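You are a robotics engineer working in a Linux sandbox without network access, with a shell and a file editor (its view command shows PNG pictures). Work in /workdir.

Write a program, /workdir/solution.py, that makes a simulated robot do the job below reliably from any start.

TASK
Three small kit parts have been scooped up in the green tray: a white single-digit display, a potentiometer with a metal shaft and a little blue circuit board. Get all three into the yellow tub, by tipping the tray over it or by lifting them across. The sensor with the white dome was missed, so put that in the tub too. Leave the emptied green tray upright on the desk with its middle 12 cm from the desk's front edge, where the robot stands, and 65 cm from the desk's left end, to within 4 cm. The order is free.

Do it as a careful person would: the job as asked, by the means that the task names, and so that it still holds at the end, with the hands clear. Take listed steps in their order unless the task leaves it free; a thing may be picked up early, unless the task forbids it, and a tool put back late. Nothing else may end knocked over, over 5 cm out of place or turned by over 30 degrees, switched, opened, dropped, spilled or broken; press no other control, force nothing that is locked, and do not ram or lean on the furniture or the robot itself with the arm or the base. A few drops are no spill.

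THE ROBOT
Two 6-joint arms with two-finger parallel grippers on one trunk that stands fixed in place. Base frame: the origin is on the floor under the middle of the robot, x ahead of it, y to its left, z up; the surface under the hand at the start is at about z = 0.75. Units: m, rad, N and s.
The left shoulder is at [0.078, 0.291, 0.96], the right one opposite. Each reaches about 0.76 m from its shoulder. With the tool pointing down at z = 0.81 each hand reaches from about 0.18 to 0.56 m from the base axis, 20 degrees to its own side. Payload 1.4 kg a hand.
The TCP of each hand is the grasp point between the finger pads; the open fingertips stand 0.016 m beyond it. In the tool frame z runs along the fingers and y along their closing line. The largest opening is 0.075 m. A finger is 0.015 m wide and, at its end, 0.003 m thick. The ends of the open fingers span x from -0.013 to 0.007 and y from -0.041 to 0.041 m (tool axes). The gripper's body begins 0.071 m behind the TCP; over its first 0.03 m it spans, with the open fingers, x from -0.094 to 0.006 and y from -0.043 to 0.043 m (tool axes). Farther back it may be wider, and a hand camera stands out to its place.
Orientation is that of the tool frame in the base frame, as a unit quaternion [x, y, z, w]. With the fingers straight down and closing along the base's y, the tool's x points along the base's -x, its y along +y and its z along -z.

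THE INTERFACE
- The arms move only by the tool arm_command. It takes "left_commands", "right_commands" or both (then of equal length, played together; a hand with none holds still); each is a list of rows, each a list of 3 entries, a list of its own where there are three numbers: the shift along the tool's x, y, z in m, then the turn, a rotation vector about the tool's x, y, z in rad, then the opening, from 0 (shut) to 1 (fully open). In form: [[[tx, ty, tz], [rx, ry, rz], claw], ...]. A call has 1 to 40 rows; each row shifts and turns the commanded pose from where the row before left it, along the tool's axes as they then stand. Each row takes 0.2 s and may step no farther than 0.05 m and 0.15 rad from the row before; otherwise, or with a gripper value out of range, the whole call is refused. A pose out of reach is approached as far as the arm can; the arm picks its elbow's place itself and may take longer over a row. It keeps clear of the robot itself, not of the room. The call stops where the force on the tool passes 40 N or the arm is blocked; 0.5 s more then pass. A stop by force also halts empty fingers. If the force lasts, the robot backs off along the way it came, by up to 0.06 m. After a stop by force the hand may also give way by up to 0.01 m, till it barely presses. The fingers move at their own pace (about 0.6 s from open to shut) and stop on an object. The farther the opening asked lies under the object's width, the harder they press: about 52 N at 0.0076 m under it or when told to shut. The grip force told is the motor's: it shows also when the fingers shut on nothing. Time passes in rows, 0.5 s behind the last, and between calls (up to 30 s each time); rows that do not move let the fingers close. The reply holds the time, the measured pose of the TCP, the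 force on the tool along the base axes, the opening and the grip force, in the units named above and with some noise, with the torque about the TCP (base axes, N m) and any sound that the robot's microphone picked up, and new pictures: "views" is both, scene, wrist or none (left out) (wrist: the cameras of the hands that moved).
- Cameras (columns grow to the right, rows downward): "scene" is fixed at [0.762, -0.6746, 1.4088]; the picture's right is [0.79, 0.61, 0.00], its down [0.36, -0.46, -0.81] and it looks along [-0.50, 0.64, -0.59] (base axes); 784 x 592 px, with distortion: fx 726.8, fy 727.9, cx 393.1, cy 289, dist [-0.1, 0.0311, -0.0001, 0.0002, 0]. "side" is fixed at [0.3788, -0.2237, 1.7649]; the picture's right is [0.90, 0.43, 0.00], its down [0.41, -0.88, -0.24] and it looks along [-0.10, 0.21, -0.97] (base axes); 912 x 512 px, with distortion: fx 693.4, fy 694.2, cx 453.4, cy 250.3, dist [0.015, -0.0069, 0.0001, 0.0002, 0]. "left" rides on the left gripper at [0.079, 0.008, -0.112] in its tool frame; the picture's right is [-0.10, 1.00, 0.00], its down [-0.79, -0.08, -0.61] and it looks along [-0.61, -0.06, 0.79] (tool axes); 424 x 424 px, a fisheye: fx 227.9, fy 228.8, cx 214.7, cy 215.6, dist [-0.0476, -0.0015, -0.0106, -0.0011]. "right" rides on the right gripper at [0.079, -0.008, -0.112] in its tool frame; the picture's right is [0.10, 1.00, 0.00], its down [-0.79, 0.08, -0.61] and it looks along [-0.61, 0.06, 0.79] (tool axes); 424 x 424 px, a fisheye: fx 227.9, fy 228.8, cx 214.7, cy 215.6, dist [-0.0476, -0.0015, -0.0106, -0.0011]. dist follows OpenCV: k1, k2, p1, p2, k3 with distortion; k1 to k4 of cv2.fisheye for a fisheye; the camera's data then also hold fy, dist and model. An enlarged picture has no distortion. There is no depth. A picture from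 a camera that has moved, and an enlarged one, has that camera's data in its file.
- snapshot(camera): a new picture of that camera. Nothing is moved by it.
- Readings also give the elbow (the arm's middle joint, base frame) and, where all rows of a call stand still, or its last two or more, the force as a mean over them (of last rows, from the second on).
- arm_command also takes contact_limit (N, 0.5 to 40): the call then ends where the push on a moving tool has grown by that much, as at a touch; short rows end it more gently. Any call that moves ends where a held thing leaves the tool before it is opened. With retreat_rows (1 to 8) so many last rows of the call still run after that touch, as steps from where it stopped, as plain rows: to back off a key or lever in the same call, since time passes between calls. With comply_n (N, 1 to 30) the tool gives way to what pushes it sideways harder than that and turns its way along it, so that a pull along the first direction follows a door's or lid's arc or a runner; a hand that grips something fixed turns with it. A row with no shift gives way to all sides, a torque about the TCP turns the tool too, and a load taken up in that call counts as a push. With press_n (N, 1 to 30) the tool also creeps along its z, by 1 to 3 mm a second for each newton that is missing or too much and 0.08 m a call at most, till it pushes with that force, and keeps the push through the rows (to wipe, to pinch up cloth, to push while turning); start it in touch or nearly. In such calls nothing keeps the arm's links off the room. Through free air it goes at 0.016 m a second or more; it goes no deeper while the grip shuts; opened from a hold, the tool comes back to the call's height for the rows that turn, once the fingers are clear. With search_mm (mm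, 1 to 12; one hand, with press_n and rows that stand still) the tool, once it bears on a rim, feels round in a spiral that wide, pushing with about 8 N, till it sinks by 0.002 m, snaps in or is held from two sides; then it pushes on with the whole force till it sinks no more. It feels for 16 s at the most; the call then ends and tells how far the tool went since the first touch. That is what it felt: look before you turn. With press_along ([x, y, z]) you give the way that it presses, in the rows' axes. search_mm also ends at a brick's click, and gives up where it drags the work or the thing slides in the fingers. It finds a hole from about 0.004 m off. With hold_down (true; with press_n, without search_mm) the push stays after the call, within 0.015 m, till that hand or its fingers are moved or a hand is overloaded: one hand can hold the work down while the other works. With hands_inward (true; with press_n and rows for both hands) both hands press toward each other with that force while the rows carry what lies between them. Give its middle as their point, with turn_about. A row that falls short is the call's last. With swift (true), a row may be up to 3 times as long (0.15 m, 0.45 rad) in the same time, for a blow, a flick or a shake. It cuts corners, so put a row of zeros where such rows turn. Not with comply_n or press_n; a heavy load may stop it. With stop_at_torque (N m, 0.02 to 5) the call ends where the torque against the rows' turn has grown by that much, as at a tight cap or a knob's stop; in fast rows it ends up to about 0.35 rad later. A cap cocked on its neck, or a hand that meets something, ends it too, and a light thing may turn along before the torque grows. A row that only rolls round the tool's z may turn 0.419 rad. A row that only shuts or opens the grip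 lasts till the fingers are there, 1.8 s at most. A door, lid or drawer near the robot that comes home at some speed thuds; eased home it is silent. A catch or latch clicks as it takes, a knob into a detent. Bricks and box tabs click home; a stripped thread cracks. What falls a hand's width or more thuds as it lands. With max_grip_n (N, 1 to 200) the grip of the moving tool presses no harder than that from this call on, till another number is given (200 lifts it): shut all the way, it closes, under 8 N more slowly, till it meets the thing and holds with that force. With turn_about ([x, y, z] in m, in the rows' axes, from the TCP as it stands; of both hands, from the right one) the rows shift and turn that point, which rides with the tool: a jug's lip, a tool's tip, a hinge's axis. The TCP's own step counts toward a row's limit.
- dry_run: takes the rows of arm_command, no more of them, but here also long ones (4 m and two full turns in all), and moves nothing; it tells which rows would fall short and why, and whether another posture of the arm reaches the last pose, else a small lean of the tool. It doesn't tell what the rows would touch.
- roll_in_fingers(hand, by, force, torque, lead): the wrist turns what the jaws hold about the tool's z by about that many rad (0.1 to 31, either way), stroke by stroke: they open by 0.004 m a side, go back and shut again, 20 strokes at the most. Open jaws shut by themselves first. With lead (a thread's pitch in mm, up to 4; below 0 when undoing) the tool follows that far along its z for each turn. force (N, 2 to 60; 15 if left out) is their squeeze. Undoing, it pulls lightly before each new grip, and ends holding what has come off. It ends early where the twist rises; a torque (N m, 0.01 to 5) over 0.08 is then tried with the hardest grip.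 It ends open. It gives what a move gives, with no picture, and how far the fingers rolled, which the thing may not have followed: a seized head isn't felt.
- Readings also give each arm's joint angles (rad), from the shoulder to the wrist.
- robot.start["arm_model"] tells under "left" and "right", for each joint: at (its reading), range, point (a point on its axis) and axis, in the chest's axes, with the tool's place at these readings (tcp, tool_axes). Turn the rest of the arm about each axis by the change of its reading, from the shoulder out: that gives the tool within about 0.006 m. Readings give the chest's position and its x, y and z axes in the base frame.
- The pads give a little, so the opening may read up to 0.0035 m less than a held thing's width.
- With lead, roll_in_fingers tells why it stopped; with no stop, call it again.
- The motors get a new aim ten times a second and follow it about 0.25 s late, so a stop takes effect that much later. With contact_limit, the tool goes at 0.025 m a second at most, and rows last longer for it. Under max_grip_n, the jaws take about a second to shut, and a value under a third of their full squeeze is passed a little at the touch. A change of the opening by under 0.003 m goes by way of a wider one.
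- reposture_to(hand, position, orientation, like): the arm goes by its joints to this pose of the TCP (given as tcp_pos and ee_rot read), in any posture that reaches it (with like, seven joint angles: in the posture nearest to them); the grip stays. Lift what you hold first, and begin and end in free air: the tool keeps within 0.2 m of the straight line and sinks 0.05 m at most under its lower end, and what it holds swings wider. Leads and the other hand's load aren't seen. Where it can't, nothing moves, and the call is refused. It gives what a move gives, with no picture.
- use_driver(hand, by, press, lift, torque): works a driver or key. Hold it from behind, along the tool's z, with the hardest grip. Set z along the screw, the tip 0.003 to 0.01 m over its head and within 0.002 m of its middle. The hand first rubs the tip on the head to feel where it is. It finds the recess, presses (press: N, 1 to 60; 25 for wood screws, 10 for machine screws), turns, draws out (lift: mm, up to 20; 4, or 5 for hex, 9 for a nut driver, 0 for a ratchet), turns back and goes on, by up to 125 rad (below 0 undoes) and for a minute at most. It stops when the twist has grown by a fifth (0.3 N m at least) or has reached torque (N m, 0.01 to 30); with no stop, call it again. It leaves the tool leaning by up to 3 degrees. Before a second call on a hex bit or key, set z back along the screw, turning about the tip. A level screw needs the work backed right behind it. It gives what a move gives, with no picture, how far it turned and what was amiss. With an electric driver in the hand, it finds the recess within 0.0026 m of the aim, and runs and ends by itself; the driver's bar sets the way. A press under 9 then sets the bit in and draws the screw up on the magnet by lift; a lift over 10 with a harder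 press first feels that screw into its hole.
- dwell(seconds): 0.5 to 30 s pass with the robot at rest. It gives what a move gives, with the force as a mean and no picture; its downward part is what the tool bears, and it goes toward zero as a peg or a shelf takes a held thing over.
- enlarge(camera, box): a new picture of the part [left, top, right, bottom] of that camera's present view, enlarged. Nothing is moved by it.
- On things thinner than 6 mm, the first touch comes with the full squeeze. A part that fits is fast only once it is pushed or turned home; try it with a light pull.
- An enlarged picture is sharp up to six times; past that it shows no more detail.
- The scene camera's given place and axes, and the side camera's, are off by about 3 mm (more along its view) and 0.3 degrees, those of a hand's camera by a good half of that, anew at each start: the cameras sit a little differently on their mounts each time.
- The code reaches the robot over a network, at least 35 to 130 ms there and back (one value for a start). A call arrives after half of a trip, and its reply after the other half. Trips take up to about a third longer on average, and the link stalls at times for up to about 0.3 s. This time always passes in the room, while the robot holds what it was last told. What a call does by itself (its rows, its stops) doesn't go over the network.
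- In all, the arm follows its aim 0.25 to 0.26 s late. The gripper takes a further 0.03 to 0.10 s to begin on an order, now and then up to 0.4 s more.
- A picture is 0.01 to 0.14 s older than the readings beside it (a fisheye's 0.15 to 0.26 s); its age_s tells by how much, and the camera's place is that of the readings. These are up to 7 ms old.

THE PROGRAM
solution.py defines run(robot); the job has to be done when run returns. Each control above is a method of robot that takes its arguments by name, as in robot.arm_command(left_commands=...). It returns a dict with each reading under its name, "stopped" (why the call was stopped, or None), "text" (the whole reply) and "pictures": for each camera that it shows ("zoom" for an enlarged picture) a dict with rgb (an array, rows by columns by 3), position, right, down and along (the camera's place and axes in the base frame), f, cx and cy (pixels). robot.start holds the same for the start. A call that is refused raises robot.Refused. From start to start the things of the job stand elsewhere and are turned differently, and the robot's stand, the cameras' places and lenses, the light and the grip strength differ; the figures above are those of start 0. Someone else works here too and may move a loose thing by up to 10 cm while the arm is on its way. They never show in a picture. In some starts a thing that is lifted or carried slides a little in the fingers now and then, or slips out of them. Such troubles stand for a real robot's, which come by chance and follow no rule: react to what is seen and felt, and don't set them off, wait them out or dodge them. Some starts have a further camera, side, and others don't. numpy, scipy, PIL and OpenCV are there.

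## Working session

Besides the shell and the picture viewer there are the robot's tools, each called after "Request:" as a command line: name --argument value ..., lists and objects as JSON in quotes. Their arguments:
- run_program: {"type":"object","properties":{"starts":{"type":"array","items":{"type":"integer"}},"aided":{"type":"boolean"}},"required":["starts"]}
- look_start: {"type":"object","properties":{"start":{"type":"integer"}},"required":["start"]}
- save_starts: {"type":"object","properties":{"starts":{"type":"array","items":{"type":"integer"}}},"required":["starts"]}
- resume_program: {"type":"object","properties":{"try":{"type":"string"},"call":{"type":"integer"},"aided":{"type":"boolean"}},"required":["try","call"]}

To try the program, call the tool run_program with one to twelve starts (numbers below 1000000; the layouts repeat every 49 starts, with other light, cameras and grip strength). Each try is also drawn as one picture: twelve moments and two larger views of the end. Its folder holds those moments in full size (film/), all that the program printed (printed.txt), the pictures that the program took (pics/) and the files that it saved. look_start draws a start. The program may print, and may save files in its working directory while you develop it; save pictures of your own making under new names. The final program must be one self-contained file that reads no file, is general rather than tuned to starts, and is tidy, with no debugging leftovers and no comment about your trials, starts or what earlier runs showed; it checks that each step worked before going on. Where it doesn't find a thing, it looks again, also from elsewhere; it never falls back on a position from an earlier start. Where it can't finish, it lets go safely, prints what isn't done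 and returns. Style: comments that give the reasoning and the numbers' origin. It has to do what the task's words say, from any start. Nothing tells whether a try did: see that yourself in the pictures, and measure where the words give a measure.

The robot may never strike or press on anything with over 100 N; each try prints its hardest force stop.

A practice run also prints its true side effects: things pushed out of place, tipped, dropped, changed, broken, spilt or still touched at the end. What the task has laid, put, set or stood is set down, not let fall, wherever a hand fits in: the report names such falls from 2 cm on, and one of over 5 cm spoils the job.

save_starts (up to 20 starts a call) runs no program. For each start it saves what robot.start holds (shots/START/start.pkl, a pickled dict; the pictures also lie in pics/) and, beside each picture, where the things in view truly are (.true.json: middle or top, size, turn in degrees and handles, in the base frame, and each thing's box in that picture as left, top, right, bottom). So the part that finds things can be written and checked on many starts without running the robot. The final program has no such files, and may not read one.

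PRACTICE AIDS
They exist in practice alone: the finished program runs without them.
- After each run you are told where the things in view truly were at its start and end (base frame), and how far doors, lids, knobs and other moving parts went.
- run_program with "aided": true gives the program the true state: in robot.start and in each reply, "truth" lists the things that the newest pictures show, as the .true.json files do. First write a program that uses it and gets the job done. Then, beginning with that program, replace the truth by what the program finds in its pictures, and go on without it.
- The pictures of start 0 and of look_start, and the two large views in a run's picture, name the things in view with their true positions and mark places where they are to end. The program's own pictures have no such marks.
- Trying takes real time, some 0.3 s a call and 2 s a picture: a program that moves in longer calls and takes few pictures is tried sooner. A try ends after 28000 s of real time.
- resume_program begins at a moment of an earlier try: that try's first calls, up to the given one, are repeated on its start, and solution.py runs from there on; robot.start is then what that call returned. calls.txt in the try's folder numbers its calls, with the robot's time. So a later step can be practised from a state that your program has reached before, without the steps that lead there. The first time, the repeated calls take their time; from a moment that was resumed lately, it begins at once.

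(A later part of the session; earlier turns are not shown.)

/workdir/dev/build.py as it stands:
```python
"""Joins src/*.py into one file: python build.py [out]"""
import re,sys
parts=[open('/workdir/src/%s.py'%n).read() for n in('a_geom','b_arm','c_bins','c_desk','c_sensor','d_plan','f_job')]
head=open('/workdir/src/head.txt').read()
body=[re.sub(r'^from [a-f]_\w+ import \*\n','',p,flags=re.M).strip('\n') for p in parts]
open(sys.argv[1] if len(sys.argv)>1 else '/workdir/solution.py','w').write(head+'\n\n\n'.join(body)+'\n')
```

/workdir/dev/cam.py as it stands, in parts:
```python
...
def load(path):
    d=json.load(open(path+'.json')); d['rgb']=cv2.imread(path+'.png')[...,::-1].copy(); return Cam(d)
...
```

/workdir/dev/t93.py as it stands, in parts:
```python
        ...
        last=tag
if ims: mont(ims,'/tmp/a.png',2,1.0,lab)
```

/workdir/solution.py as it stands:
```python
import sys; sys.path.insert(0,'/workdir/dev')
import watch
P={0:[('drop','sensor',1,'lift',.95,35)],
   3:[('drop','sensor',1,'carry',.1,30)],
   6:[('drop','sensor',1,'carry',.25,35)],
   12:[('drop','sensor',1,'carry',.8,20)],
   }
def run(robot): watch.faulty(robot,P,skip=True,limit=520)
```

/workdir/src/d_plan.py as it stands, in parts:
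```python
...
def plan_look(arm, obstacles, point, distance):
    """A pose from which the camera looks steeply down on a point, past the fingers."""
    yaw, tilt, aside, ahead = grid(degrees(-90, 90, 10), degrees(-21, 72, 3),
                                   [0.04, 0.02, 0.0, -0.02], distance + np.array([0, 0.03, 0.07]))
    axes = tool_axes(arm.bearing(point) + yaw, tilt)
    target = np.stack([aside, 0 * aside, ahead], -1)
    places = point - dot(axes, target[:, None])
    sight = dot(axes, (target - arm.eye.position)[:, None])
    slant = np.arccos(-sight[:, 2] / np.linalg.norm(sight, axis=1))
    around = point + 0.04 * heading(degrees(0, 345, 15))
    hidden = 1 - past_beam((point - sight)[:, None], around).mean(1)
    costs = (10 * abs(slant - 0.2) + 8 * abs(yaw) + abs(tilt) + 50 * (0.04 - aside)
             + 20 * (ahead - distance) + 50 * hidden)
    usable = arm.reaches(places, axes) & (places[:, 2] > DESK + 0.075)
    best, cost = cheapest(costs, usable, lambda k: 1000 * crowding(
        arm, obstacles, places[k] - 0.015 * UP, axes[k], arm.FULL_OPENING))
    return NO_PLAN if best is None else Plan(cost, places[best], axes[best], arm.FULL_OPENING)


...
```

```bash
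cd /workdir && cp solution.py /tmp/stub_048.py && rm -rf /tmp/src_048 && cp -r src /tmp/src_048 && python dev/build.py && wc -l solution.py && python -c "import solution" && awk 'length>120' solution.py | wc -l && python -m pyflakes solution.py 2>&1 | head
```

```text
2189 solution.py
0
python3.13: No module named pyflakes
```

Request:
run_program --starts '[2009,2019,2033,2047,2052,2071]'

```text
start 2009: the program ran to its end; ended at 350 s after 208 calls; force stops 0; side effects: none; picture: runs/049_start2009/film.png
truly, at the start (base frame, m): motion sensor middle [0.619, -0.107, 0.764], turned -34.0 degrees; spent cell tub top [0.281, -0.13, 0.752], turned 21.0 degrees; motor driver board middle [0.437, 0.1, 0.76], turned -90.0 degrees; single-digit display middle [0.375, 0.097, 0.759], turned -90.0 degrees; potentiometer middle [0.406, 0.105, 0.762], turned -90.0 degrees; parts tray middle [0.392, 0.11, 0.763], turned 0.0 degrees; desk middle [0.65, -0.2, 0.375], turned -90.0 degrees; potentiometer shaft middle [0.418, 0.1, 0.762], turned to 0.0 degrees (shut 0.0, open 300.0); remote right key middle [0.515, -0.37, 0.759], slid to -0.0 (shut 0.0, open 0.0); remote three key middle [0.511, -0.352, 0.759], slid to -0.0 (shut 0.0, open 0.0); remote six key middle [0.509, -0.342, 0.759], slid to -0.0 (shut 0.0, open 0.0); remote nine key middle [0.506, -0.332, 0.759], slid to -0.0 (shut 0.0, open 0.0); remote hash key middle [0.504, -0.322, 0.759], slid to -0.0 (shut 0.0, open 0.0); remote up key middle [0.529, -0.378, 0.759], slid to -0.0 (shut 0.0, open 0.0); remote ok key middle [0.526, -0.368, 0.759], slid to -0.0 (shut 0.0, open 0.0); remote down key middle [0.524, -0.359, 0.759], slid to -0.0 (shut 0.0, open 0.0)
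truly, at the end (base frame, m): motion sensor middle [0.305, -0.126, 0.768], turned -110.0 degrees; spent cell tub top [0.281, -0.13, 0.752], turned 21.0 degrees; motor driver board middle [0.262, -0.112, 0.766], turned -71.0 degrees; single-digit display middle [0.285, -0.149, 0.758], turned -156.0 degrees; potentiometer middle [0.29, -0.127, 0.762], turned -139.0 degrees; parts tray middle [0.284, 0.106, 0.762], turned 2.0 degrees; desk middle [0.65, -0.2, 0.375], turned -90.0 degrees; remote right key middle [0.515, -0.37, 0.759], slid to -0.0 (shut 0.0, open 0.0); remote three key middle [0.511, -0.352, 0.759], slid to -0.0 (shut 0.0, open 0.0); remote six key middle [0.509, -0.342, 0.759], slid to -0.0 (shut 0.0, open 0.0); fan rig switch middle [0.499, -0.67, 0.779], slid to 0.0 (shut 0.0, open 0.008); remote nine key middle [0.506, -0.332, 0.759], slid to -0.0 (shut 0.0, open 0.0); remote up key middle [0.529, -0.378, 0.759], slid to -0.0 (shut 0.0, open 0.0); remote ok key middle [0.526, -0.368, 0.759], slid to -0.0 (shut 0.0, open 0.0); remote hash key middle [0.504, -0.322, 0.759], slid to -0.0 (shut 0.0, open 0.0); remote down key middle [0.524, -0.359, 0.759], slid to -0.0 (shut 0.0, open 0.0)
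truly, parts that move: potentiometer shaft turns from 0 (shut) to 300 (open) degrees: 0 at the start, 0 to 0 on the way, 0 at the end; remote right key slides from 0 (shut) to 0 (open) mm: -0 at the start, -0 to -0 on the way, -0 at the end; remote three key slides from 0 (shut) to 0 (open) mm: -0 at the start, -0 to -0 on the way, -0 at the end; remote six key slides from 0 (shut) to 0 (open) mm: -0 at the start, -0 to -0 on the way, -0 at the end; remote nine key slides from 0 (shut) to 0 (open) mm: -0 at the start, -0 to -0 on the way, -0 at the end; remote hash key slides from 0 (shut) to 0 (open) mm: -0 at the start, -0 to -0 on the way, -0 at the end; remote up key slides from 0 (shut) to 0 (open) mm: -0 at the start, -0 to -0 on the way, -0 at the end; remote ok key slides from 0 (shut) to 0 (open) mm: -0 at the start, -0 to -0 on the way, -0 at the end
Done.

start 2019: the program ran to its end; ended at 401 s after 230 calls; force stops 0; side effects: humidity sensor was pushed out of place; clock display was pushed out of place; picture: runs/049_start2019/film.png
truly, at the start (base frame, m): motion sensor middle [0.619, -0.007, 0.764], turned -34.0 degrees; spent cell tub top [0.294, 0.047, 0.752], turned -124.0 degrees; motor driver board middle [0.437, 0.2, 0.76], turned -90.0 degrees; single-digit display middle [0.375, 0.197, 0.759], turned -90.0 degrees; potentiometer middle [0.406, 0.205, 0.762], turned -90.0 degrees; parts tray middle [0.393, 0.21, 0.763], turned 0.0 degrees; desk middle [0.65, -0.1, 0.375], turned -90.0 degrees; potentiometer shaft middle [0.418, 0.2, 0.762], turned to 0.0 degrees (shut 0.0, open 300.0); remote right key middle [0.515, -0.27, 0.759], slid to -0.0 (shut 0.0, open 0.0); remote three key middle [0.511, -0.252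, 0.759], slid to -0.0 (shut 0.0, open 0.0); remote up key middle [0.529, -0.278, 0.759], slid to -0.0 (shut 0.0, open 0.0); remote six key middle [0.509, -0.242, 0.759], slid to -0.0 (shut 0.0, open 0.0); remote ok key middle [0.526, -0.268, 0.759], slid to -0.0 (shut 0.0, open 0.0); fresh alkaline cell middle [0.557, -0.39, 0.761], turned -90.0 degrees; remote down key middle [0.524, -0.259, 0.759], slid to -0.0 (shut 0.0, open 0.0); remote nine key middle [0.506, -0.232, 0.759], slid to -0.0 (shut 0.0, open 0.0)
truly, at the end (base frame, m): motion sensor middle [0.279, 0.036, 0.768], turned -39.0 degrees; spent cell tub top [0.294, 0.047, 0.752], turned -124.0 degrees; motor driver board middle [0.304, 0.06, 0.758], turned 144.0 degrees; single-digit display middle [0.276, 0.059, 0.758], turned -131.0 degrees; potentiometer middle [0.311, 0.038, 0.764], turned -86.0 degrees; parts tray middle [0.301, 0.193, 0.762], turned 0.0 degrees; desk middle [0.65, -0.1, 0.375], turned -90.0 degrees; fan rig switch middle [0.499, -0.57, 0.779], slid to 0.0 (shut 0.0, open 0.008); speed knob middle [0.495, -0.656, 0.782], turned to 0.0 degrees (shut 0.0, open 270.0); fan rig shaft middle [0.538, -0.624, 0.821], turned to 0.0 degrees (shut 0.0, open 360.0); fan rig middle [0.52, -0.61, 0.783], turned -90.0 degrees; fresh alkaline cell middle [0.557, -0.39, 0.761], turned -90.0 degrees; cell tester test button middle [0.478, -0.757, 0.773], slid to -0.0 (shut 0.0, open 0.002); fresh alkaline cell middle [0.574, -0.39, 0.761], turned -90.0 degrees; remote right key middle [0.515, -0.27, 0.759], slid to -0.0 (shut 0.0, open 0.0); remote up key middle [0.529, -0.278, 0.759], slid to -0.0 (shut 0.0, open 0.0)
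truly, parts that move: potentiometer shaft turns from 0 (shut) to 300 (open) degrees: 0 at the start, 0 to 0 on the way, -0 at the end; remote right key slides from 0 (shut) to 0 (open) mm: -0 at the start, -0 to -0 on the way, -0 at the end; remote three key slides from 0 (shut) to 0 (open) mm: -0 at the start, -0 to -0 on the way, -0 at the end; remote up key slides from 0 (shut) to 0 (open) mm: -0 at the start, -0 to -0 on the way, -0 at the end; remote six key slides from 0 (shut) to 0 (open) mm: -0 at the start, -0 to -0 on the way, -0 at the end; remote ok key slides from 0 (shut) to 0 (open) mm: -0 at the start, -0 to -0 on the way, -0 at the end; remote down key slides from 0 (shut) to 0 (open) mm: -0 at the start, -0 to -0 on the way, -0 at the end; remote nine key slides from 0 (shut) to 0 (open) mm: -0 at the start, -0 to -0 on the way, -0 at the end
Trouble in take_sensor: the fingers met something on their way in
Done.

start 2033: the program ran to its end; ended at 362 s after 213 calls; force stops 0; side effects: none; picture: runs/049_start2033/film.png
truly, at the start (base frame, m): motion sensor middle [0.669, -0.057, 0.764], turned -34.0 degrees; spent cell tub top [0.337, 0.042, 0.752], turned 104.0 degrees; motor driver board middle [0.487, 0.15, 0.76], turned -90.0 degrees; single-digit display middle [0.425, 0.147, 0.759], turned -90.0 degrees; potentiometer middle [0.456, 0.155, 0.762], turned -90.0 degrees; parts tray middle [0.442, 0.16, 0.763], turned 0.0 degrees; desk middle [0.7, -0.15, 0.375], turned -90.0 degrees; potentiometer shaft middle [0.468, 0.15, 0.762], turned to 0.0 degrees (shut 0.0, open 300.0); spent cell tub middle [0.337, 0.042, 0.775], turned 104.0 degrees; remote right key middle [0.565, -0.32, 0.759], slid to -0.0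 (shut 0.0, open 0.0); remote three key middle [0.561, -0.302, 0.759], slid to -0.0 (shut 0.0, open 0.0); remote six key middle [0.559, -0.292, 0.759], slid to -0.0 (shut 0.0, open 0.0); remote nine key middle [0.556, -0.282, 0.759], slid to -0.0 (shut 0.0, open 0.0); remote hash key middle [0.554, -0.273, 0.759], slid to -0.0 (shut 0.0, open 0.0); remote up key middle [0.578, -0.328, 0.759], slid to -0.0 (shut 0.0, open 0.0); remote ok key middle [0.576, -0.318, 0.759], slid to -0.0 (shut 0.0, open 0.0)
truly, at the end (base frame, m): motion sensor middle [0.348, 0.024, 0.768], turned 12.0 degrees; spent cell tub top [0.337, 0.042, 0.752], turned 104.0 degrees; motor driver board middle [0.358, 0.04, 0.758], turned -79.0 degrees; single-digit display middle [0.334, 0.063, 0.759], turned -43.0 degrees; potentiometer middle [0.324, 0.041, 0.76], turned -72.0 degrees; parts tray middle [0.343, 0.144, 0.762], turned 0.0 degrees; desk middle [0.7, -0.15, 0.375], turned -90.0 degrees; speed knob middle [0.545, -0.706, 0.782], turned to 0.0 degrees (shut 0.0, open 270.0); remote right key middle [0.565, -0.32, 0.759], slid to -0.0 (shut 0.0, open 0.0); fan rig middle [0.57, -0.66, 0.783], turned -90.0 degrees; remote three key middle [0.561, -0.302, 0.759], slid to -0.0 (shut 0.0, open 0.0); fresh alkaline cell middle [0.607, -0.44, 0.761], turned -90.0 degrees; remote six key middle [0.559, -0.292, 0.759], slid to -0.0 (shut 0.0, open 0.0); remote up key middle [0.578, -0.328, 0.759], slid to -0.0 (shut 0.0, open 0.0); remote nine key middle [0.556, -0.282, 0.759], slid to -0.0 (shut 0.0, open 0.0); remote ok key middle [0.576, -0.318, 0.759], slid to -0.0 (shut 0.0, open 0.0)
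truly, parts that move: potentiometer shaft turns from 0 (shut) to 300 (open) degrees: 0 at the start, 0 to 0 on the way, -0 at the end; remote right key slides from 0 (shut) to 0 (open) mm: -0 at the start, -0 to -0 on the way, -0 at the end; remote three key slides from 0 (shut) to 0 (open) mm: -0 at the start, -0 to -0 on the way, -0 at the end; remote six key slides from 0 (shut) to 0 (open) mm: -0 at the start, -0 to -0 on the way, -0 at the end; remote nine key slides from 0 (shut) to 0 (open) mm: -0 at the start, -0 to -0 on the way, -0 at the end; remote hash key slides from 0 (shut) to 0 (open) mm: -0 at the start, -0 to -0 on the way, -0 at the end; remote up key slides from 0 (shut) to 0 (open) mm: -0 at the start, -0 to -0 on the way, -0 at the end; remote ok key slides from 0 (shut) to 0 (open) mm: -0 at the start, -0 to -0 on the way, -0 at the end
Done.

start 2047: the program ran to its end; ended at 355 s after 205 calls; force stops 0; side effects: none; picture: runs/049_start2047/film.png
truly, at the start (base frame, m): motion sensor middle [0.669, -0.057, 0.764], turned -34.0 degrees; spent cell tub top [0.372, 0.042, 0.752], turned 42.0 degrees; motor driver board middle [0.487, 0.15, 0.76], turned -90.0 degrees; single-digit display middle [0.425, 0.147, 0.759], turned -90.0 degrees; potentiometer middle [0.456, 0.155, 0.762], turned -90.0 degrees; parts tray middle [0.442, 0.16, 0.763], turned 0.0 degrees; desk middle [0.7, -0.15, 0.375], turned -90.0 degrees; spent cell tub middle [0.372, 0.042, 0.775], turned 42.0 degrees; remote three key middle [0.561, -0.302, 0.759], slid to -0.0 (shut 0.0, open 0.0); remote six key middle [0.559, -0.292, 0.759], slid to -0.0 (shut 0.0, open 0.0); remote nine key middle [0.556, -0.282, 0.759], slid to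 -0.0 (shut 0.0, open 0.0); remote hash key middle [0.554, -0.272, 0.759], slid to -0.0 (shut 0.0, open 0.0); remote five key middle [0.569, -0.29, 0.759], slid to -0.0 (shut 0.0, open 0.0); sleeved remote control middle [0.57, -0.294, 0.756], turned -168.0 degrees; remote eight key middle [0.567, -0.28, 0.759], slid to -0.0 (shut 0.0, open 0.0); remote zero key middle [0.565, -0.27, 0.759], slid to -0.0 (shut 0.0, open 0.0)
truly, at the end (base frame, m): motion sensor middle [0.385, 0.051, 0.766], turned -45.0 degrees; spent cell tub top [0.372, 0.042, 0.752], turned 42.0 degrees; motor driver board middle [0.379, 0.033, 0.758], turned -128.0 degrees; single-digit display middle [0.364, 0.062, 0.758], turned -140.0 degrees; potentiometer middle [0.348, 0.046, 0.76], turned -129.0 degrees; parts tray middle [0.332, 0.145, 0.762], turned 14.0 degrees; desk middle [0.7, -0.15, 0.375], turned -90.0 degrees; fan rig switch middle [0.549, -0.62, 0.779], slid to 0.0 (shut 0.0, open 0.008); speed knob middle [0.545, -0.706, 0.782], turned to 0.0 degrees (shut 0.0, open 270.0); fan rig shaft middle [0.588, -0.674, 0.821], turned to 0.0 degrees (shut 0.0, open 360.0); fan rig middle [0.57, -0.66, 0.783], turned -90.0 degrees; fresh alkaline cell middle [0.608, -0.44, 0.761], turned -90.0 degrees; remote three key middle [0.561, -0.302, 0.759], slid to -0.0 (shut 0.0, open 0.0); remote six key middle [0.559, -0.292, 0.759], slid to -0.0 (shut 0.0, open 0.0); remote nine key middle [0.556, -0.282, 0.759], slid to -0.0 (shut 0.0, open 0.0); remote hash key middle [0.554, -0.272, 0.759], slid to -0.0 (shut 0.0, open 0.0)
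truly, parts that move: remote three key slides from 0 (shut) to 0 (open) mm: -0 at the start, -0 to -0 on the way, -0 at the end; remote six key slides from 0 (shut) to 0 (open) mm: -0 at the start, -0 to -0 on the way, -0 at the end; remote nine key slides from 0 (shut) to 0 (open) mm: -0 at the start, -0 to -0 on the way, -0 at the end; remote hash key slides from 0 (shut) to 0 (open) mm: -0 at the start, -0 to -0 on the way, -0 at the end; remote five key slides from 0 (shut) to 0 (open) mm: -0 at the start, -0 to -0 on the way, -0 at the end; remote eight key slides from 0 (shut) to 0 (open) mm: -0 at the start, -0 to -0 on the way, -0 at the end; remote zero key slides from 0 (shut) to 0 (open) mm: -0 at the start, -0 to -0 on the way, -0 at the end; remote four key slides from 0 (shut) to 0 (open) mm: -0 at the start, -0 to -0 on the way, -0 at the end
Done.

start 2052: the program ran to its end; ended at 342 s after 208 calls; force stops 0; side effects: none; picture: runs/049_start2052/film.png
truly, at the start (base frame, m): motion sensor middle [0.619, -0.107, 0.764], turned -34.0 degrees; spent cell tub top [0.275, -0.06, 0.752], turned -151.0 degrees; motor driver board middle [0.437, 0.1, 0.76], turned -90.0 degrees; single-digit display middle [0.375, 0.097, 0.759], turned -90.0 degrees; potentiometer middle [0.406, 0.105, 0.762], turned -90.0 degrees; parts tray middle [0.392, 0.11, 0.763], turned 0.0 degrees; desk middle [0.65, -0.2, 0.375], turned -90.0 degrees; spent cell tub middle [0.275, -0.06, 0.775], turned -151.0 degrees; remote three key middle [0.511, -0.352, 0.759], slid to -0.0 (shut 0.0, open 0.0); remote six key middle [0.509, -0.342, 0.759], slid to -0.0 (shut 0.0, open 0.0); remote nine key middle [0.506, -0.332, 0.759], slid to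 -0.0 (shut 0.0, open 0.0); remote hash key middle [0.504, -0.323, 0.759], slid to -0.0 (shut 0.0, open 0.0); remote two key middle [0.521, -0.35, 0.759], slid to -0.0 (shut 0.0, open 0.0); remote five key middle [0.519, -0.34, 0.759], slid to -0.0 (shut 0.0, open 0.0); sleeved remote control middle [0.519, -0.344, 0.756], turned -168.0 degrees; remote eight key middle [0.517, -0.33, 0.759], slid to -0.0 (shut 0.0, open 0.0)
truly, at the end (base frame, m): motion sensor middle [0.296, -0.05, 0.764], turned -78.0 degrees; spent cell tub top [0.275, -0.061, 0.752], turned -151.0 degrees; motor driver board middle [0.282, -0.08, 0.764], turned -153.0 degrees; single-digit display middle [0.265, -0.042, 0.758], turned -156.0 degrees; potentiometer middle [0.274, -0.062, 0.76], turned -151.0 degrees; parts tray middle [0.284, 0.127, 0.762], turned 0.0 degrees; desk middle [0.65, -0.2, 0.375], turned -90.0 degrees; remote three key middle [0.511, -0.352, 0.759], slid to -0.0 (shut 0.0, open 0.0); remote six key middle [0.509, -0.342, 0.759], slid to -0.0 (shut 0.0, open 0.0); remote nine key middle [0.506, -0.332, 0.759], slid to -0.0 (shut 0.0, open 0.0); remote hash key middle [0.504, -0.323, 0.759], slid to -0.0 (shut 0.0, open 0.0); remote two key middle [0.521, -0.35, 0.759], slid to -0.0 (shut 0.0, open 0.0); pliers middle [0.492, 0.66, 0.758], turned -98.0 degrees; remote five key middle [0.519, -0.34, 0.759], slid to -0.0 (shut 0.0, open 0.0); sleeved remote control middle [0.519, -0.344, 0.756], turned -168.0 degrees; remote eight key middle [0.517, -0.33, 0.759], slid to -0.0 (shut 0.0, open 0.0)
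truly, parts that move: remote three key slides from 0 (shut) to 0 (open) mm: -0 at the start, -0 to -0 on the way, -0 at the end; remote six key slides from 0 (shut) to 0 (open) mm: -0 at the start, -0 to -0 on the way, -0 at the end; remote nine key slides from 0 (shut) to 0 (open) mm: -0 at the start, -0 to -0 on the way, -0 at the end; remote hash key slides from 0 (shut) to 0 (open) mm: -0 at the start, -0 to -0 on the way, -0 at the end; remote two key slides from 0 (shut) to 0 (open) mm: -0 at the start, -0 to -0 on the way, -0 at the end; remote five key slides from 0 (shut) to 0 (open) mm: -0 at the start, -0 to -0 on the way, -0 at the end; remote eight key slides from 0 (shut) to 0 (open) mm: -0 at the start, -0 to -0 on the way, -0 at the end; remote zero key slides from 0 (shut) to 0 (open) mm: -0 at the start, -0 to -0 on the way, -0 at the end
Done.

start 2071: the program ran to its end; ended at 331 s after 205 calls; force stops 0; side effects: none; picture: runs/049_start2071/film.png
truly, at the start (base frame, m): motion sensor middle [0.669, -0.057, 0.764], turned -34.0 degrees; spent cell tub top [0.349, -0.055, 0.752], turned -28.0 degrees; motor driver board middle [0.487, 0.15, 0.76], turned -90.0 degrees; single-digit display middle [0.425, 0.147, 0.759], turned -90.0 degrees; potentiometer middle [0.456, 0.155, 0.762], turned -90.0 degrees; parts tray middle [0.442, 0.16, 0.763], turned 0.0 degrees; desk middle [0.7, -0.15, 0.375], turned -90.0 degrees; spent cell tub middle [0.349, -0.055, 0.775], turned -28.0 degrees; left kit box clip middle [0.607, 0.311, 0.766], turned to 80.0 degrees (shut 0.0, open 80.0); kit box lid middle [0.642, 0.214, 0.772], turned to 186.0 degrees (shut 0.0, open 186.0); remote hash key middle [0.554, -0.273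, 0.759], slid to -0.0 (shut 0.0, open 0.0); sleeved remote control middle [0.57, -0.294, 0.756], turned -168.0 degrees; remote eight key middle [0.567, -0.28, 0.759], slid to -0.0 (shut 0.0, open 0.0); fan rig switch middle [0.549, -0.62, 0.779], slid to 0.0 (shut 0.0, open 0.008); remote zero key middle [0.565, -0.271, 0.759], slid to -0.0 (shut 0.0, open 0.0); fresh alkaline cell middle [0.607, -0.44, 0.761], turned -90.0 degrees
truly, at the end (base frame, m): motion sensor middle [0.342, -0.069, 0.767], turned -26.0 degrees; spent cell tub top [0.349, -0.055, 0.752], turned -28.0 degrees; motor driver board middle [0.359, -0.065, 0.758], turned -124.0 degrees; single-digit display middle [0.326, -0.048, 0.758], turned -125.0 degrees; potentiometer middle [0.364, -0.039, 0.76], turned -2.0 degrees; parts tray middle [0.338, 0.153, 0.762], turned 1.0 degrees; desk middle [0.7, -0.15, 0.375], turned -90.0 degrees; fan rig switch middle [0.549, -0.62, 0.779], slid to 0.0 (shut 0.0, open 0.008); speed knob middle [0.545, -0.706, 0.782], turned to 0.0 degrees (shut 0.0, open 270.0); fan rig middle [0.57, -0.66, 0.783], turned -90.0 degrees; fresh alkaline cell middle [0.607, -0.44, 0.761], turned -90.0 degrees; remote hash key middle [0.554, -0.273, 0.759], slid to -0.0 (shut 0.0, open 0.0); pliers middle [0.542, 0.71, 0.758], turned -98.0 degrees; sleeved remote control middle [0.57, -0.294, 0.756], turned -168.0 degrees
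truly, parts that move: left kit box clip turns from 0 (shut) to 80 (open) degrees: 80 at the start, 80 to 80 on the way, 80 at the end; kit box lid turns from 0 (shut) to 186 (open) degrees: 186 at the start, 186 to 186 on the way, 186 at the end; remote hash key slides from 0 (shut) to 0 (open) mm: -0 at the start, -0 to -0 on the way, -0 at the end; remote eight key slides from 0 (shut) to 0 (open) mm: -0 at the start, -0 to -0 on the way, -0 at the end; fan rig switch slides from 0 (shut) to 8 (open) mm: 0 at the start, 0 to 0 on the way, 0 at the end; remote zero key slides from 0 (shut) to 0 (open) mm: -0 at the start, -0 to -0 on the way, -0 at the end; remote seven key slides from 0 (shut) to 0 (open) mm: -0 at the start, -0 to -0 on the way, -0 at the end; remote star key slides from 0 (shut) to 0 (open) mm: -0 at the start, -0 to -0 on the way, -0 at the end
Done.
```

View /workdir/runs/049_start2019/film.png

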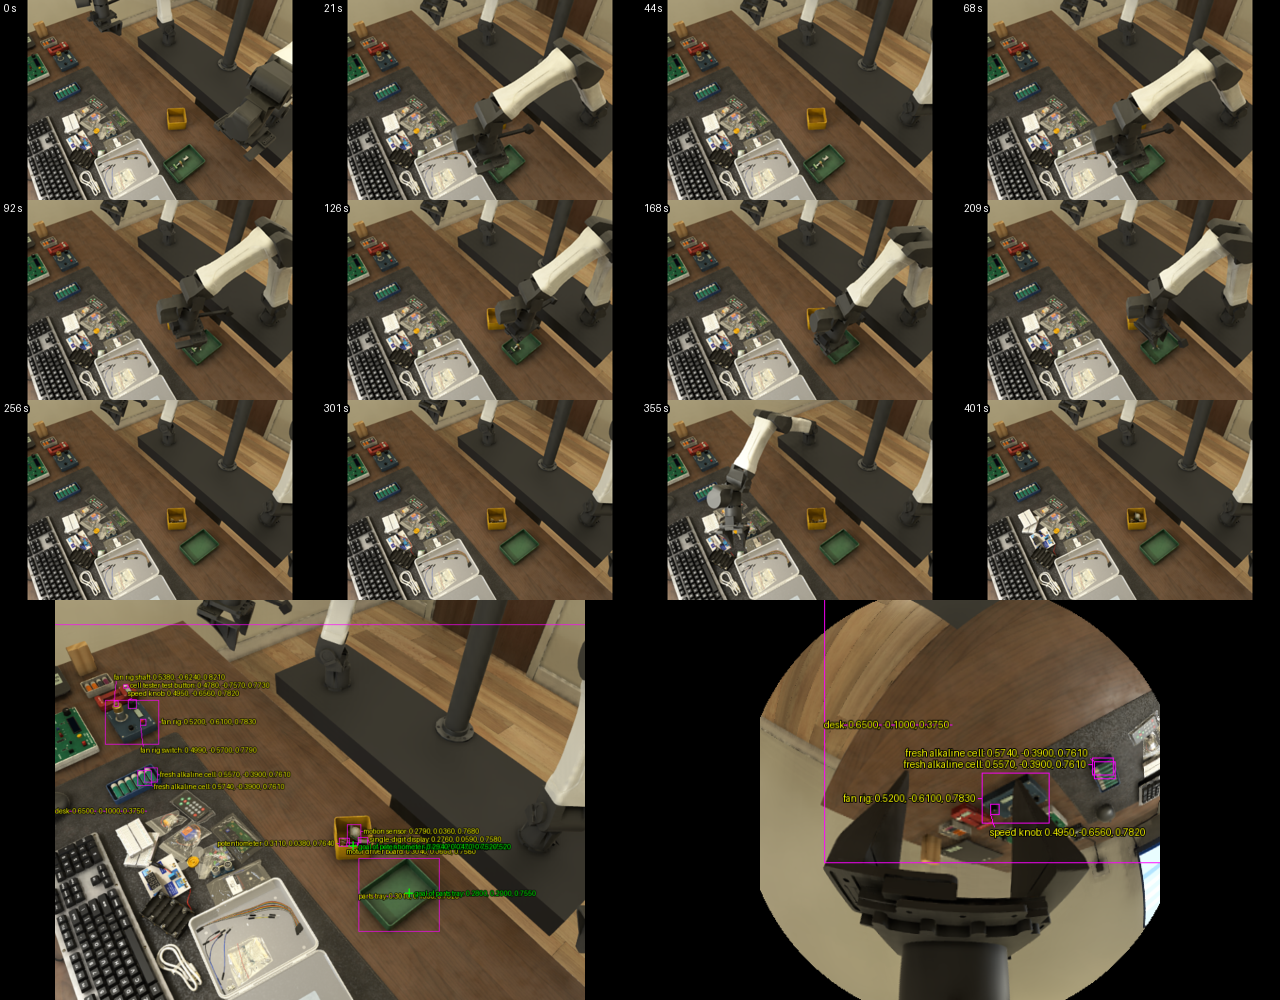

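```bash
cd /workdir/runs/049_start2019 && ls; ls pics | wc -l; ls pics | tail -80 | tr '\n' ' '; ls film; cat printed.txt; sed -n 150,235p calls.txt | cut -c1-200
```

```text
calls.txt
film
film.png
pics
printed.txt
solution.py
162
131_zoom.json 131_zoom.png 143_zoom.json 143_zoom.png 147_zoom.json 147_zoom.png 151_zoom.json 151_zoom.png 162_zoom.json 162_zoom.png 175_zoom.json 175_zoom.png 178_zoom.json 178_zoom.png 180_side.json 180_side.png 181_scene.json 181_scene.png 182_zoom.json 182_zoom.png 183_zoom.json 183_zoom.png 184_zoom.json 184_zoom.png 185_side.json 185_side.png 187_scene.json 187_scene.png 188_zoom.json 188_zoom.png 189_zoom.json 189_zoom.png 192_zoom.json 192_zoom.png 195_zoom.json 195_zoom.png 198_right.json 198_right.png 201_zoom.json 201_zoom.png 203_right.json 203_right.png 205_side.json 205_side.png 206_scene.json 206_scene.png 207_zoom.json 207_zoom.png 208_zoom.json 208_zoom.png 211_zoom.json 211_zoom.png 214_zoom.json 214_zoom.png 226_side.json 226_side.png 228_scene.json 228_scene.png 229_zoom.json 229_zoom.png 230_zoom.json 230_zoom.png 233_zoom.json 233_zoom.png 237_zoom.json 237_zoom.png 241_zoom.json 241_zoom.png 251_zoom.json 251_zoom.png 259_zoom.json 259_zoom.png 262_side.json 262_side.png 263_scene.json 263_scene.png 264_zoom.json 264_zoom.png 265_zoom.json 265_zoom.png 00_0s.png
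01_21s.png
02_44s.png
03_68s.png
04_92s.png
05_126s.png
06_168s.png
07_209s.png
08_256s.png
09_301s.png
10_355s.png
11_401s.png
Trouble in take_sensor: the fingers met something on their way in
Done.
150 251.0 s enlarge
151 256.1 s arm_command
152 256.3 s snapshot
153 256.4 s snapshot
154 257.3 s enlarge
155 257.9 s enlarge
156 267.2 s enlarge
157 273.8 s snapshot
158 274.0 s snapshot
159 274.9 s enlarge
160 275.6 s enlarge
161 277.3 s arm_command
162 278.5 s dwell
163 278.6 s enlarge
164 285.4 s arm_command
165 286.6 s dwell
166 286.7 s enlarge
167 288.6 s dwell
168 288.8 s snapshot
169 291.5 s arm_command
170 292.6 s dwell
171 292.7 s enlarge
172 294.4 s dwell
173 294.5 s snapshot
174 300.3 s arm_command
175 300.4 s snapshot
176 300.5 s snapshot
177 301.7 s enlarge
178 302.3 s enlarge
179 308.5 s arm_command
180 309.6 s dwell
181 309.8 s enlarge
182 314.2 s arm_command
183 315.4 s dwell
184 315.6 s enlarge
185 318.5 s arm_command
186 319.6 s arm_command
187 320.6 s arm_command
188 322.1 s arm_command
189 323.1 s arm_command
190 324.2 s arm_command
191 325.2 s arm_command
192 327.3 s arm_command
193 329.5 s arm_command
194 335.2 s arm_command
195 335.4 s snapshot
196 335.5 s snapshot
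197 336.4 s enlarge
198 336.9 s enlarge
199 348.4 s arm_command
200 349.5 s dwell
201 349.6 s enlarge
202 354.7 s arm_command
203 355.8 s dwell
204 355.9 s enlarge
205 359.7 s arm_command
206 361.1 s arm_command
207 362.3 s dwell
208 362.4 s enlarge
209 363.9 s arm_command
210 365.0 s arm_command
211 366.0 s arm_command
212 368.7 s arm_command
213 370.7 s arm_command
214 372.8 s arm_command
215 378.1 s arm_command
216 379.3 s dwell
217 379.4 s enlarge
218 381.0 s arm_command
219 382.0 s arm_command
220 384.6 s arm_command
221 386.5 s arm_command
222 388.7 s arm_command
223 391.1 s arm_command
224 392.2 s dwell
225 392.4 s enlarge
226 398.6 s arm_command
227 398.8 s snapshot
228 398.9 s snapshot
229 399.9 s enlarge
230 400.5 s enlarge
```

```bash
cd /workdir/runs/049_start2019 && python - <<'E'
import cv2,numpy as np,json
names=['184_zoom','211_zoom','214_zoom','233_zoom','237_zoom','241_zoom']
ims=[]
for n in names:
    im=cv2.imread(f'pics/{n}.png'); j=json.load(open(f'pics/{n}.json')); print(n,im.shape,{k:(np.round(v,3) if k in('position','along') else '') for k,v in j.items() if k in('position','along')})
    s=500/max(im.shape[:2]); im=cv2.resize(im,None,fx=s,fy=s); c=np.zeros((500,500,3),np.uint8); c[:im.shape[0],:im.shape[1]]=im; cv2.putText(c,n,(5,20),0,.6,(0,255,255),2); ims.append(c)
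cv2.imwrite('/tmp/a.png',np.vstack([np.hstack(ims[:3]),np.hstack(ims[3:])]))
a=[cv2.imread(f'film/{n}.png') for n in('09_301s','11_401s')]; print(a[0].shape)
cv2.imwrite('/tmp/b.png',np.hstack([cv2.resize(x[250:520,20:300],None,fx=2.7,fy=2.7,interpolation=cv2.INTER_CUBIC) for x in a]))
E
```

```text
184_zoom (514, 912, 3) {'position': array([ 0.183, -0.235,  1.71 ]), 'along': array([ 0.186,  0.362, -0.913])}
211_zoom (424, 424, 3) {'position': array([ 0.49 , -0.085,  0.904]), 'along': array([ 0.823,  0.496, -0.279])}
214_zoom (424, 424, 3) {'position': array([ 0.534, -0.143,  0.827]), 'along': array([ 0.531,  0.847, -0.035])}
233_zoom (424, 424, 3) {'position': array([ 0.489, -0.089,  0.904]), 'along': array([ 0.829,  0.48 , -0.288])}
237_zoom (424, 424, 3) {'position': array([ 0.536, -0.142,  0.824]), 'along': array([ 0.55 ,  0.835, -0.038])}
241_zoom (424, 424, 3) {'position': array([ 0.546, -0.133,  0.782]), 'along': array([ 0.545,  0.838, -0.036])}
(400, 640, 3)
```

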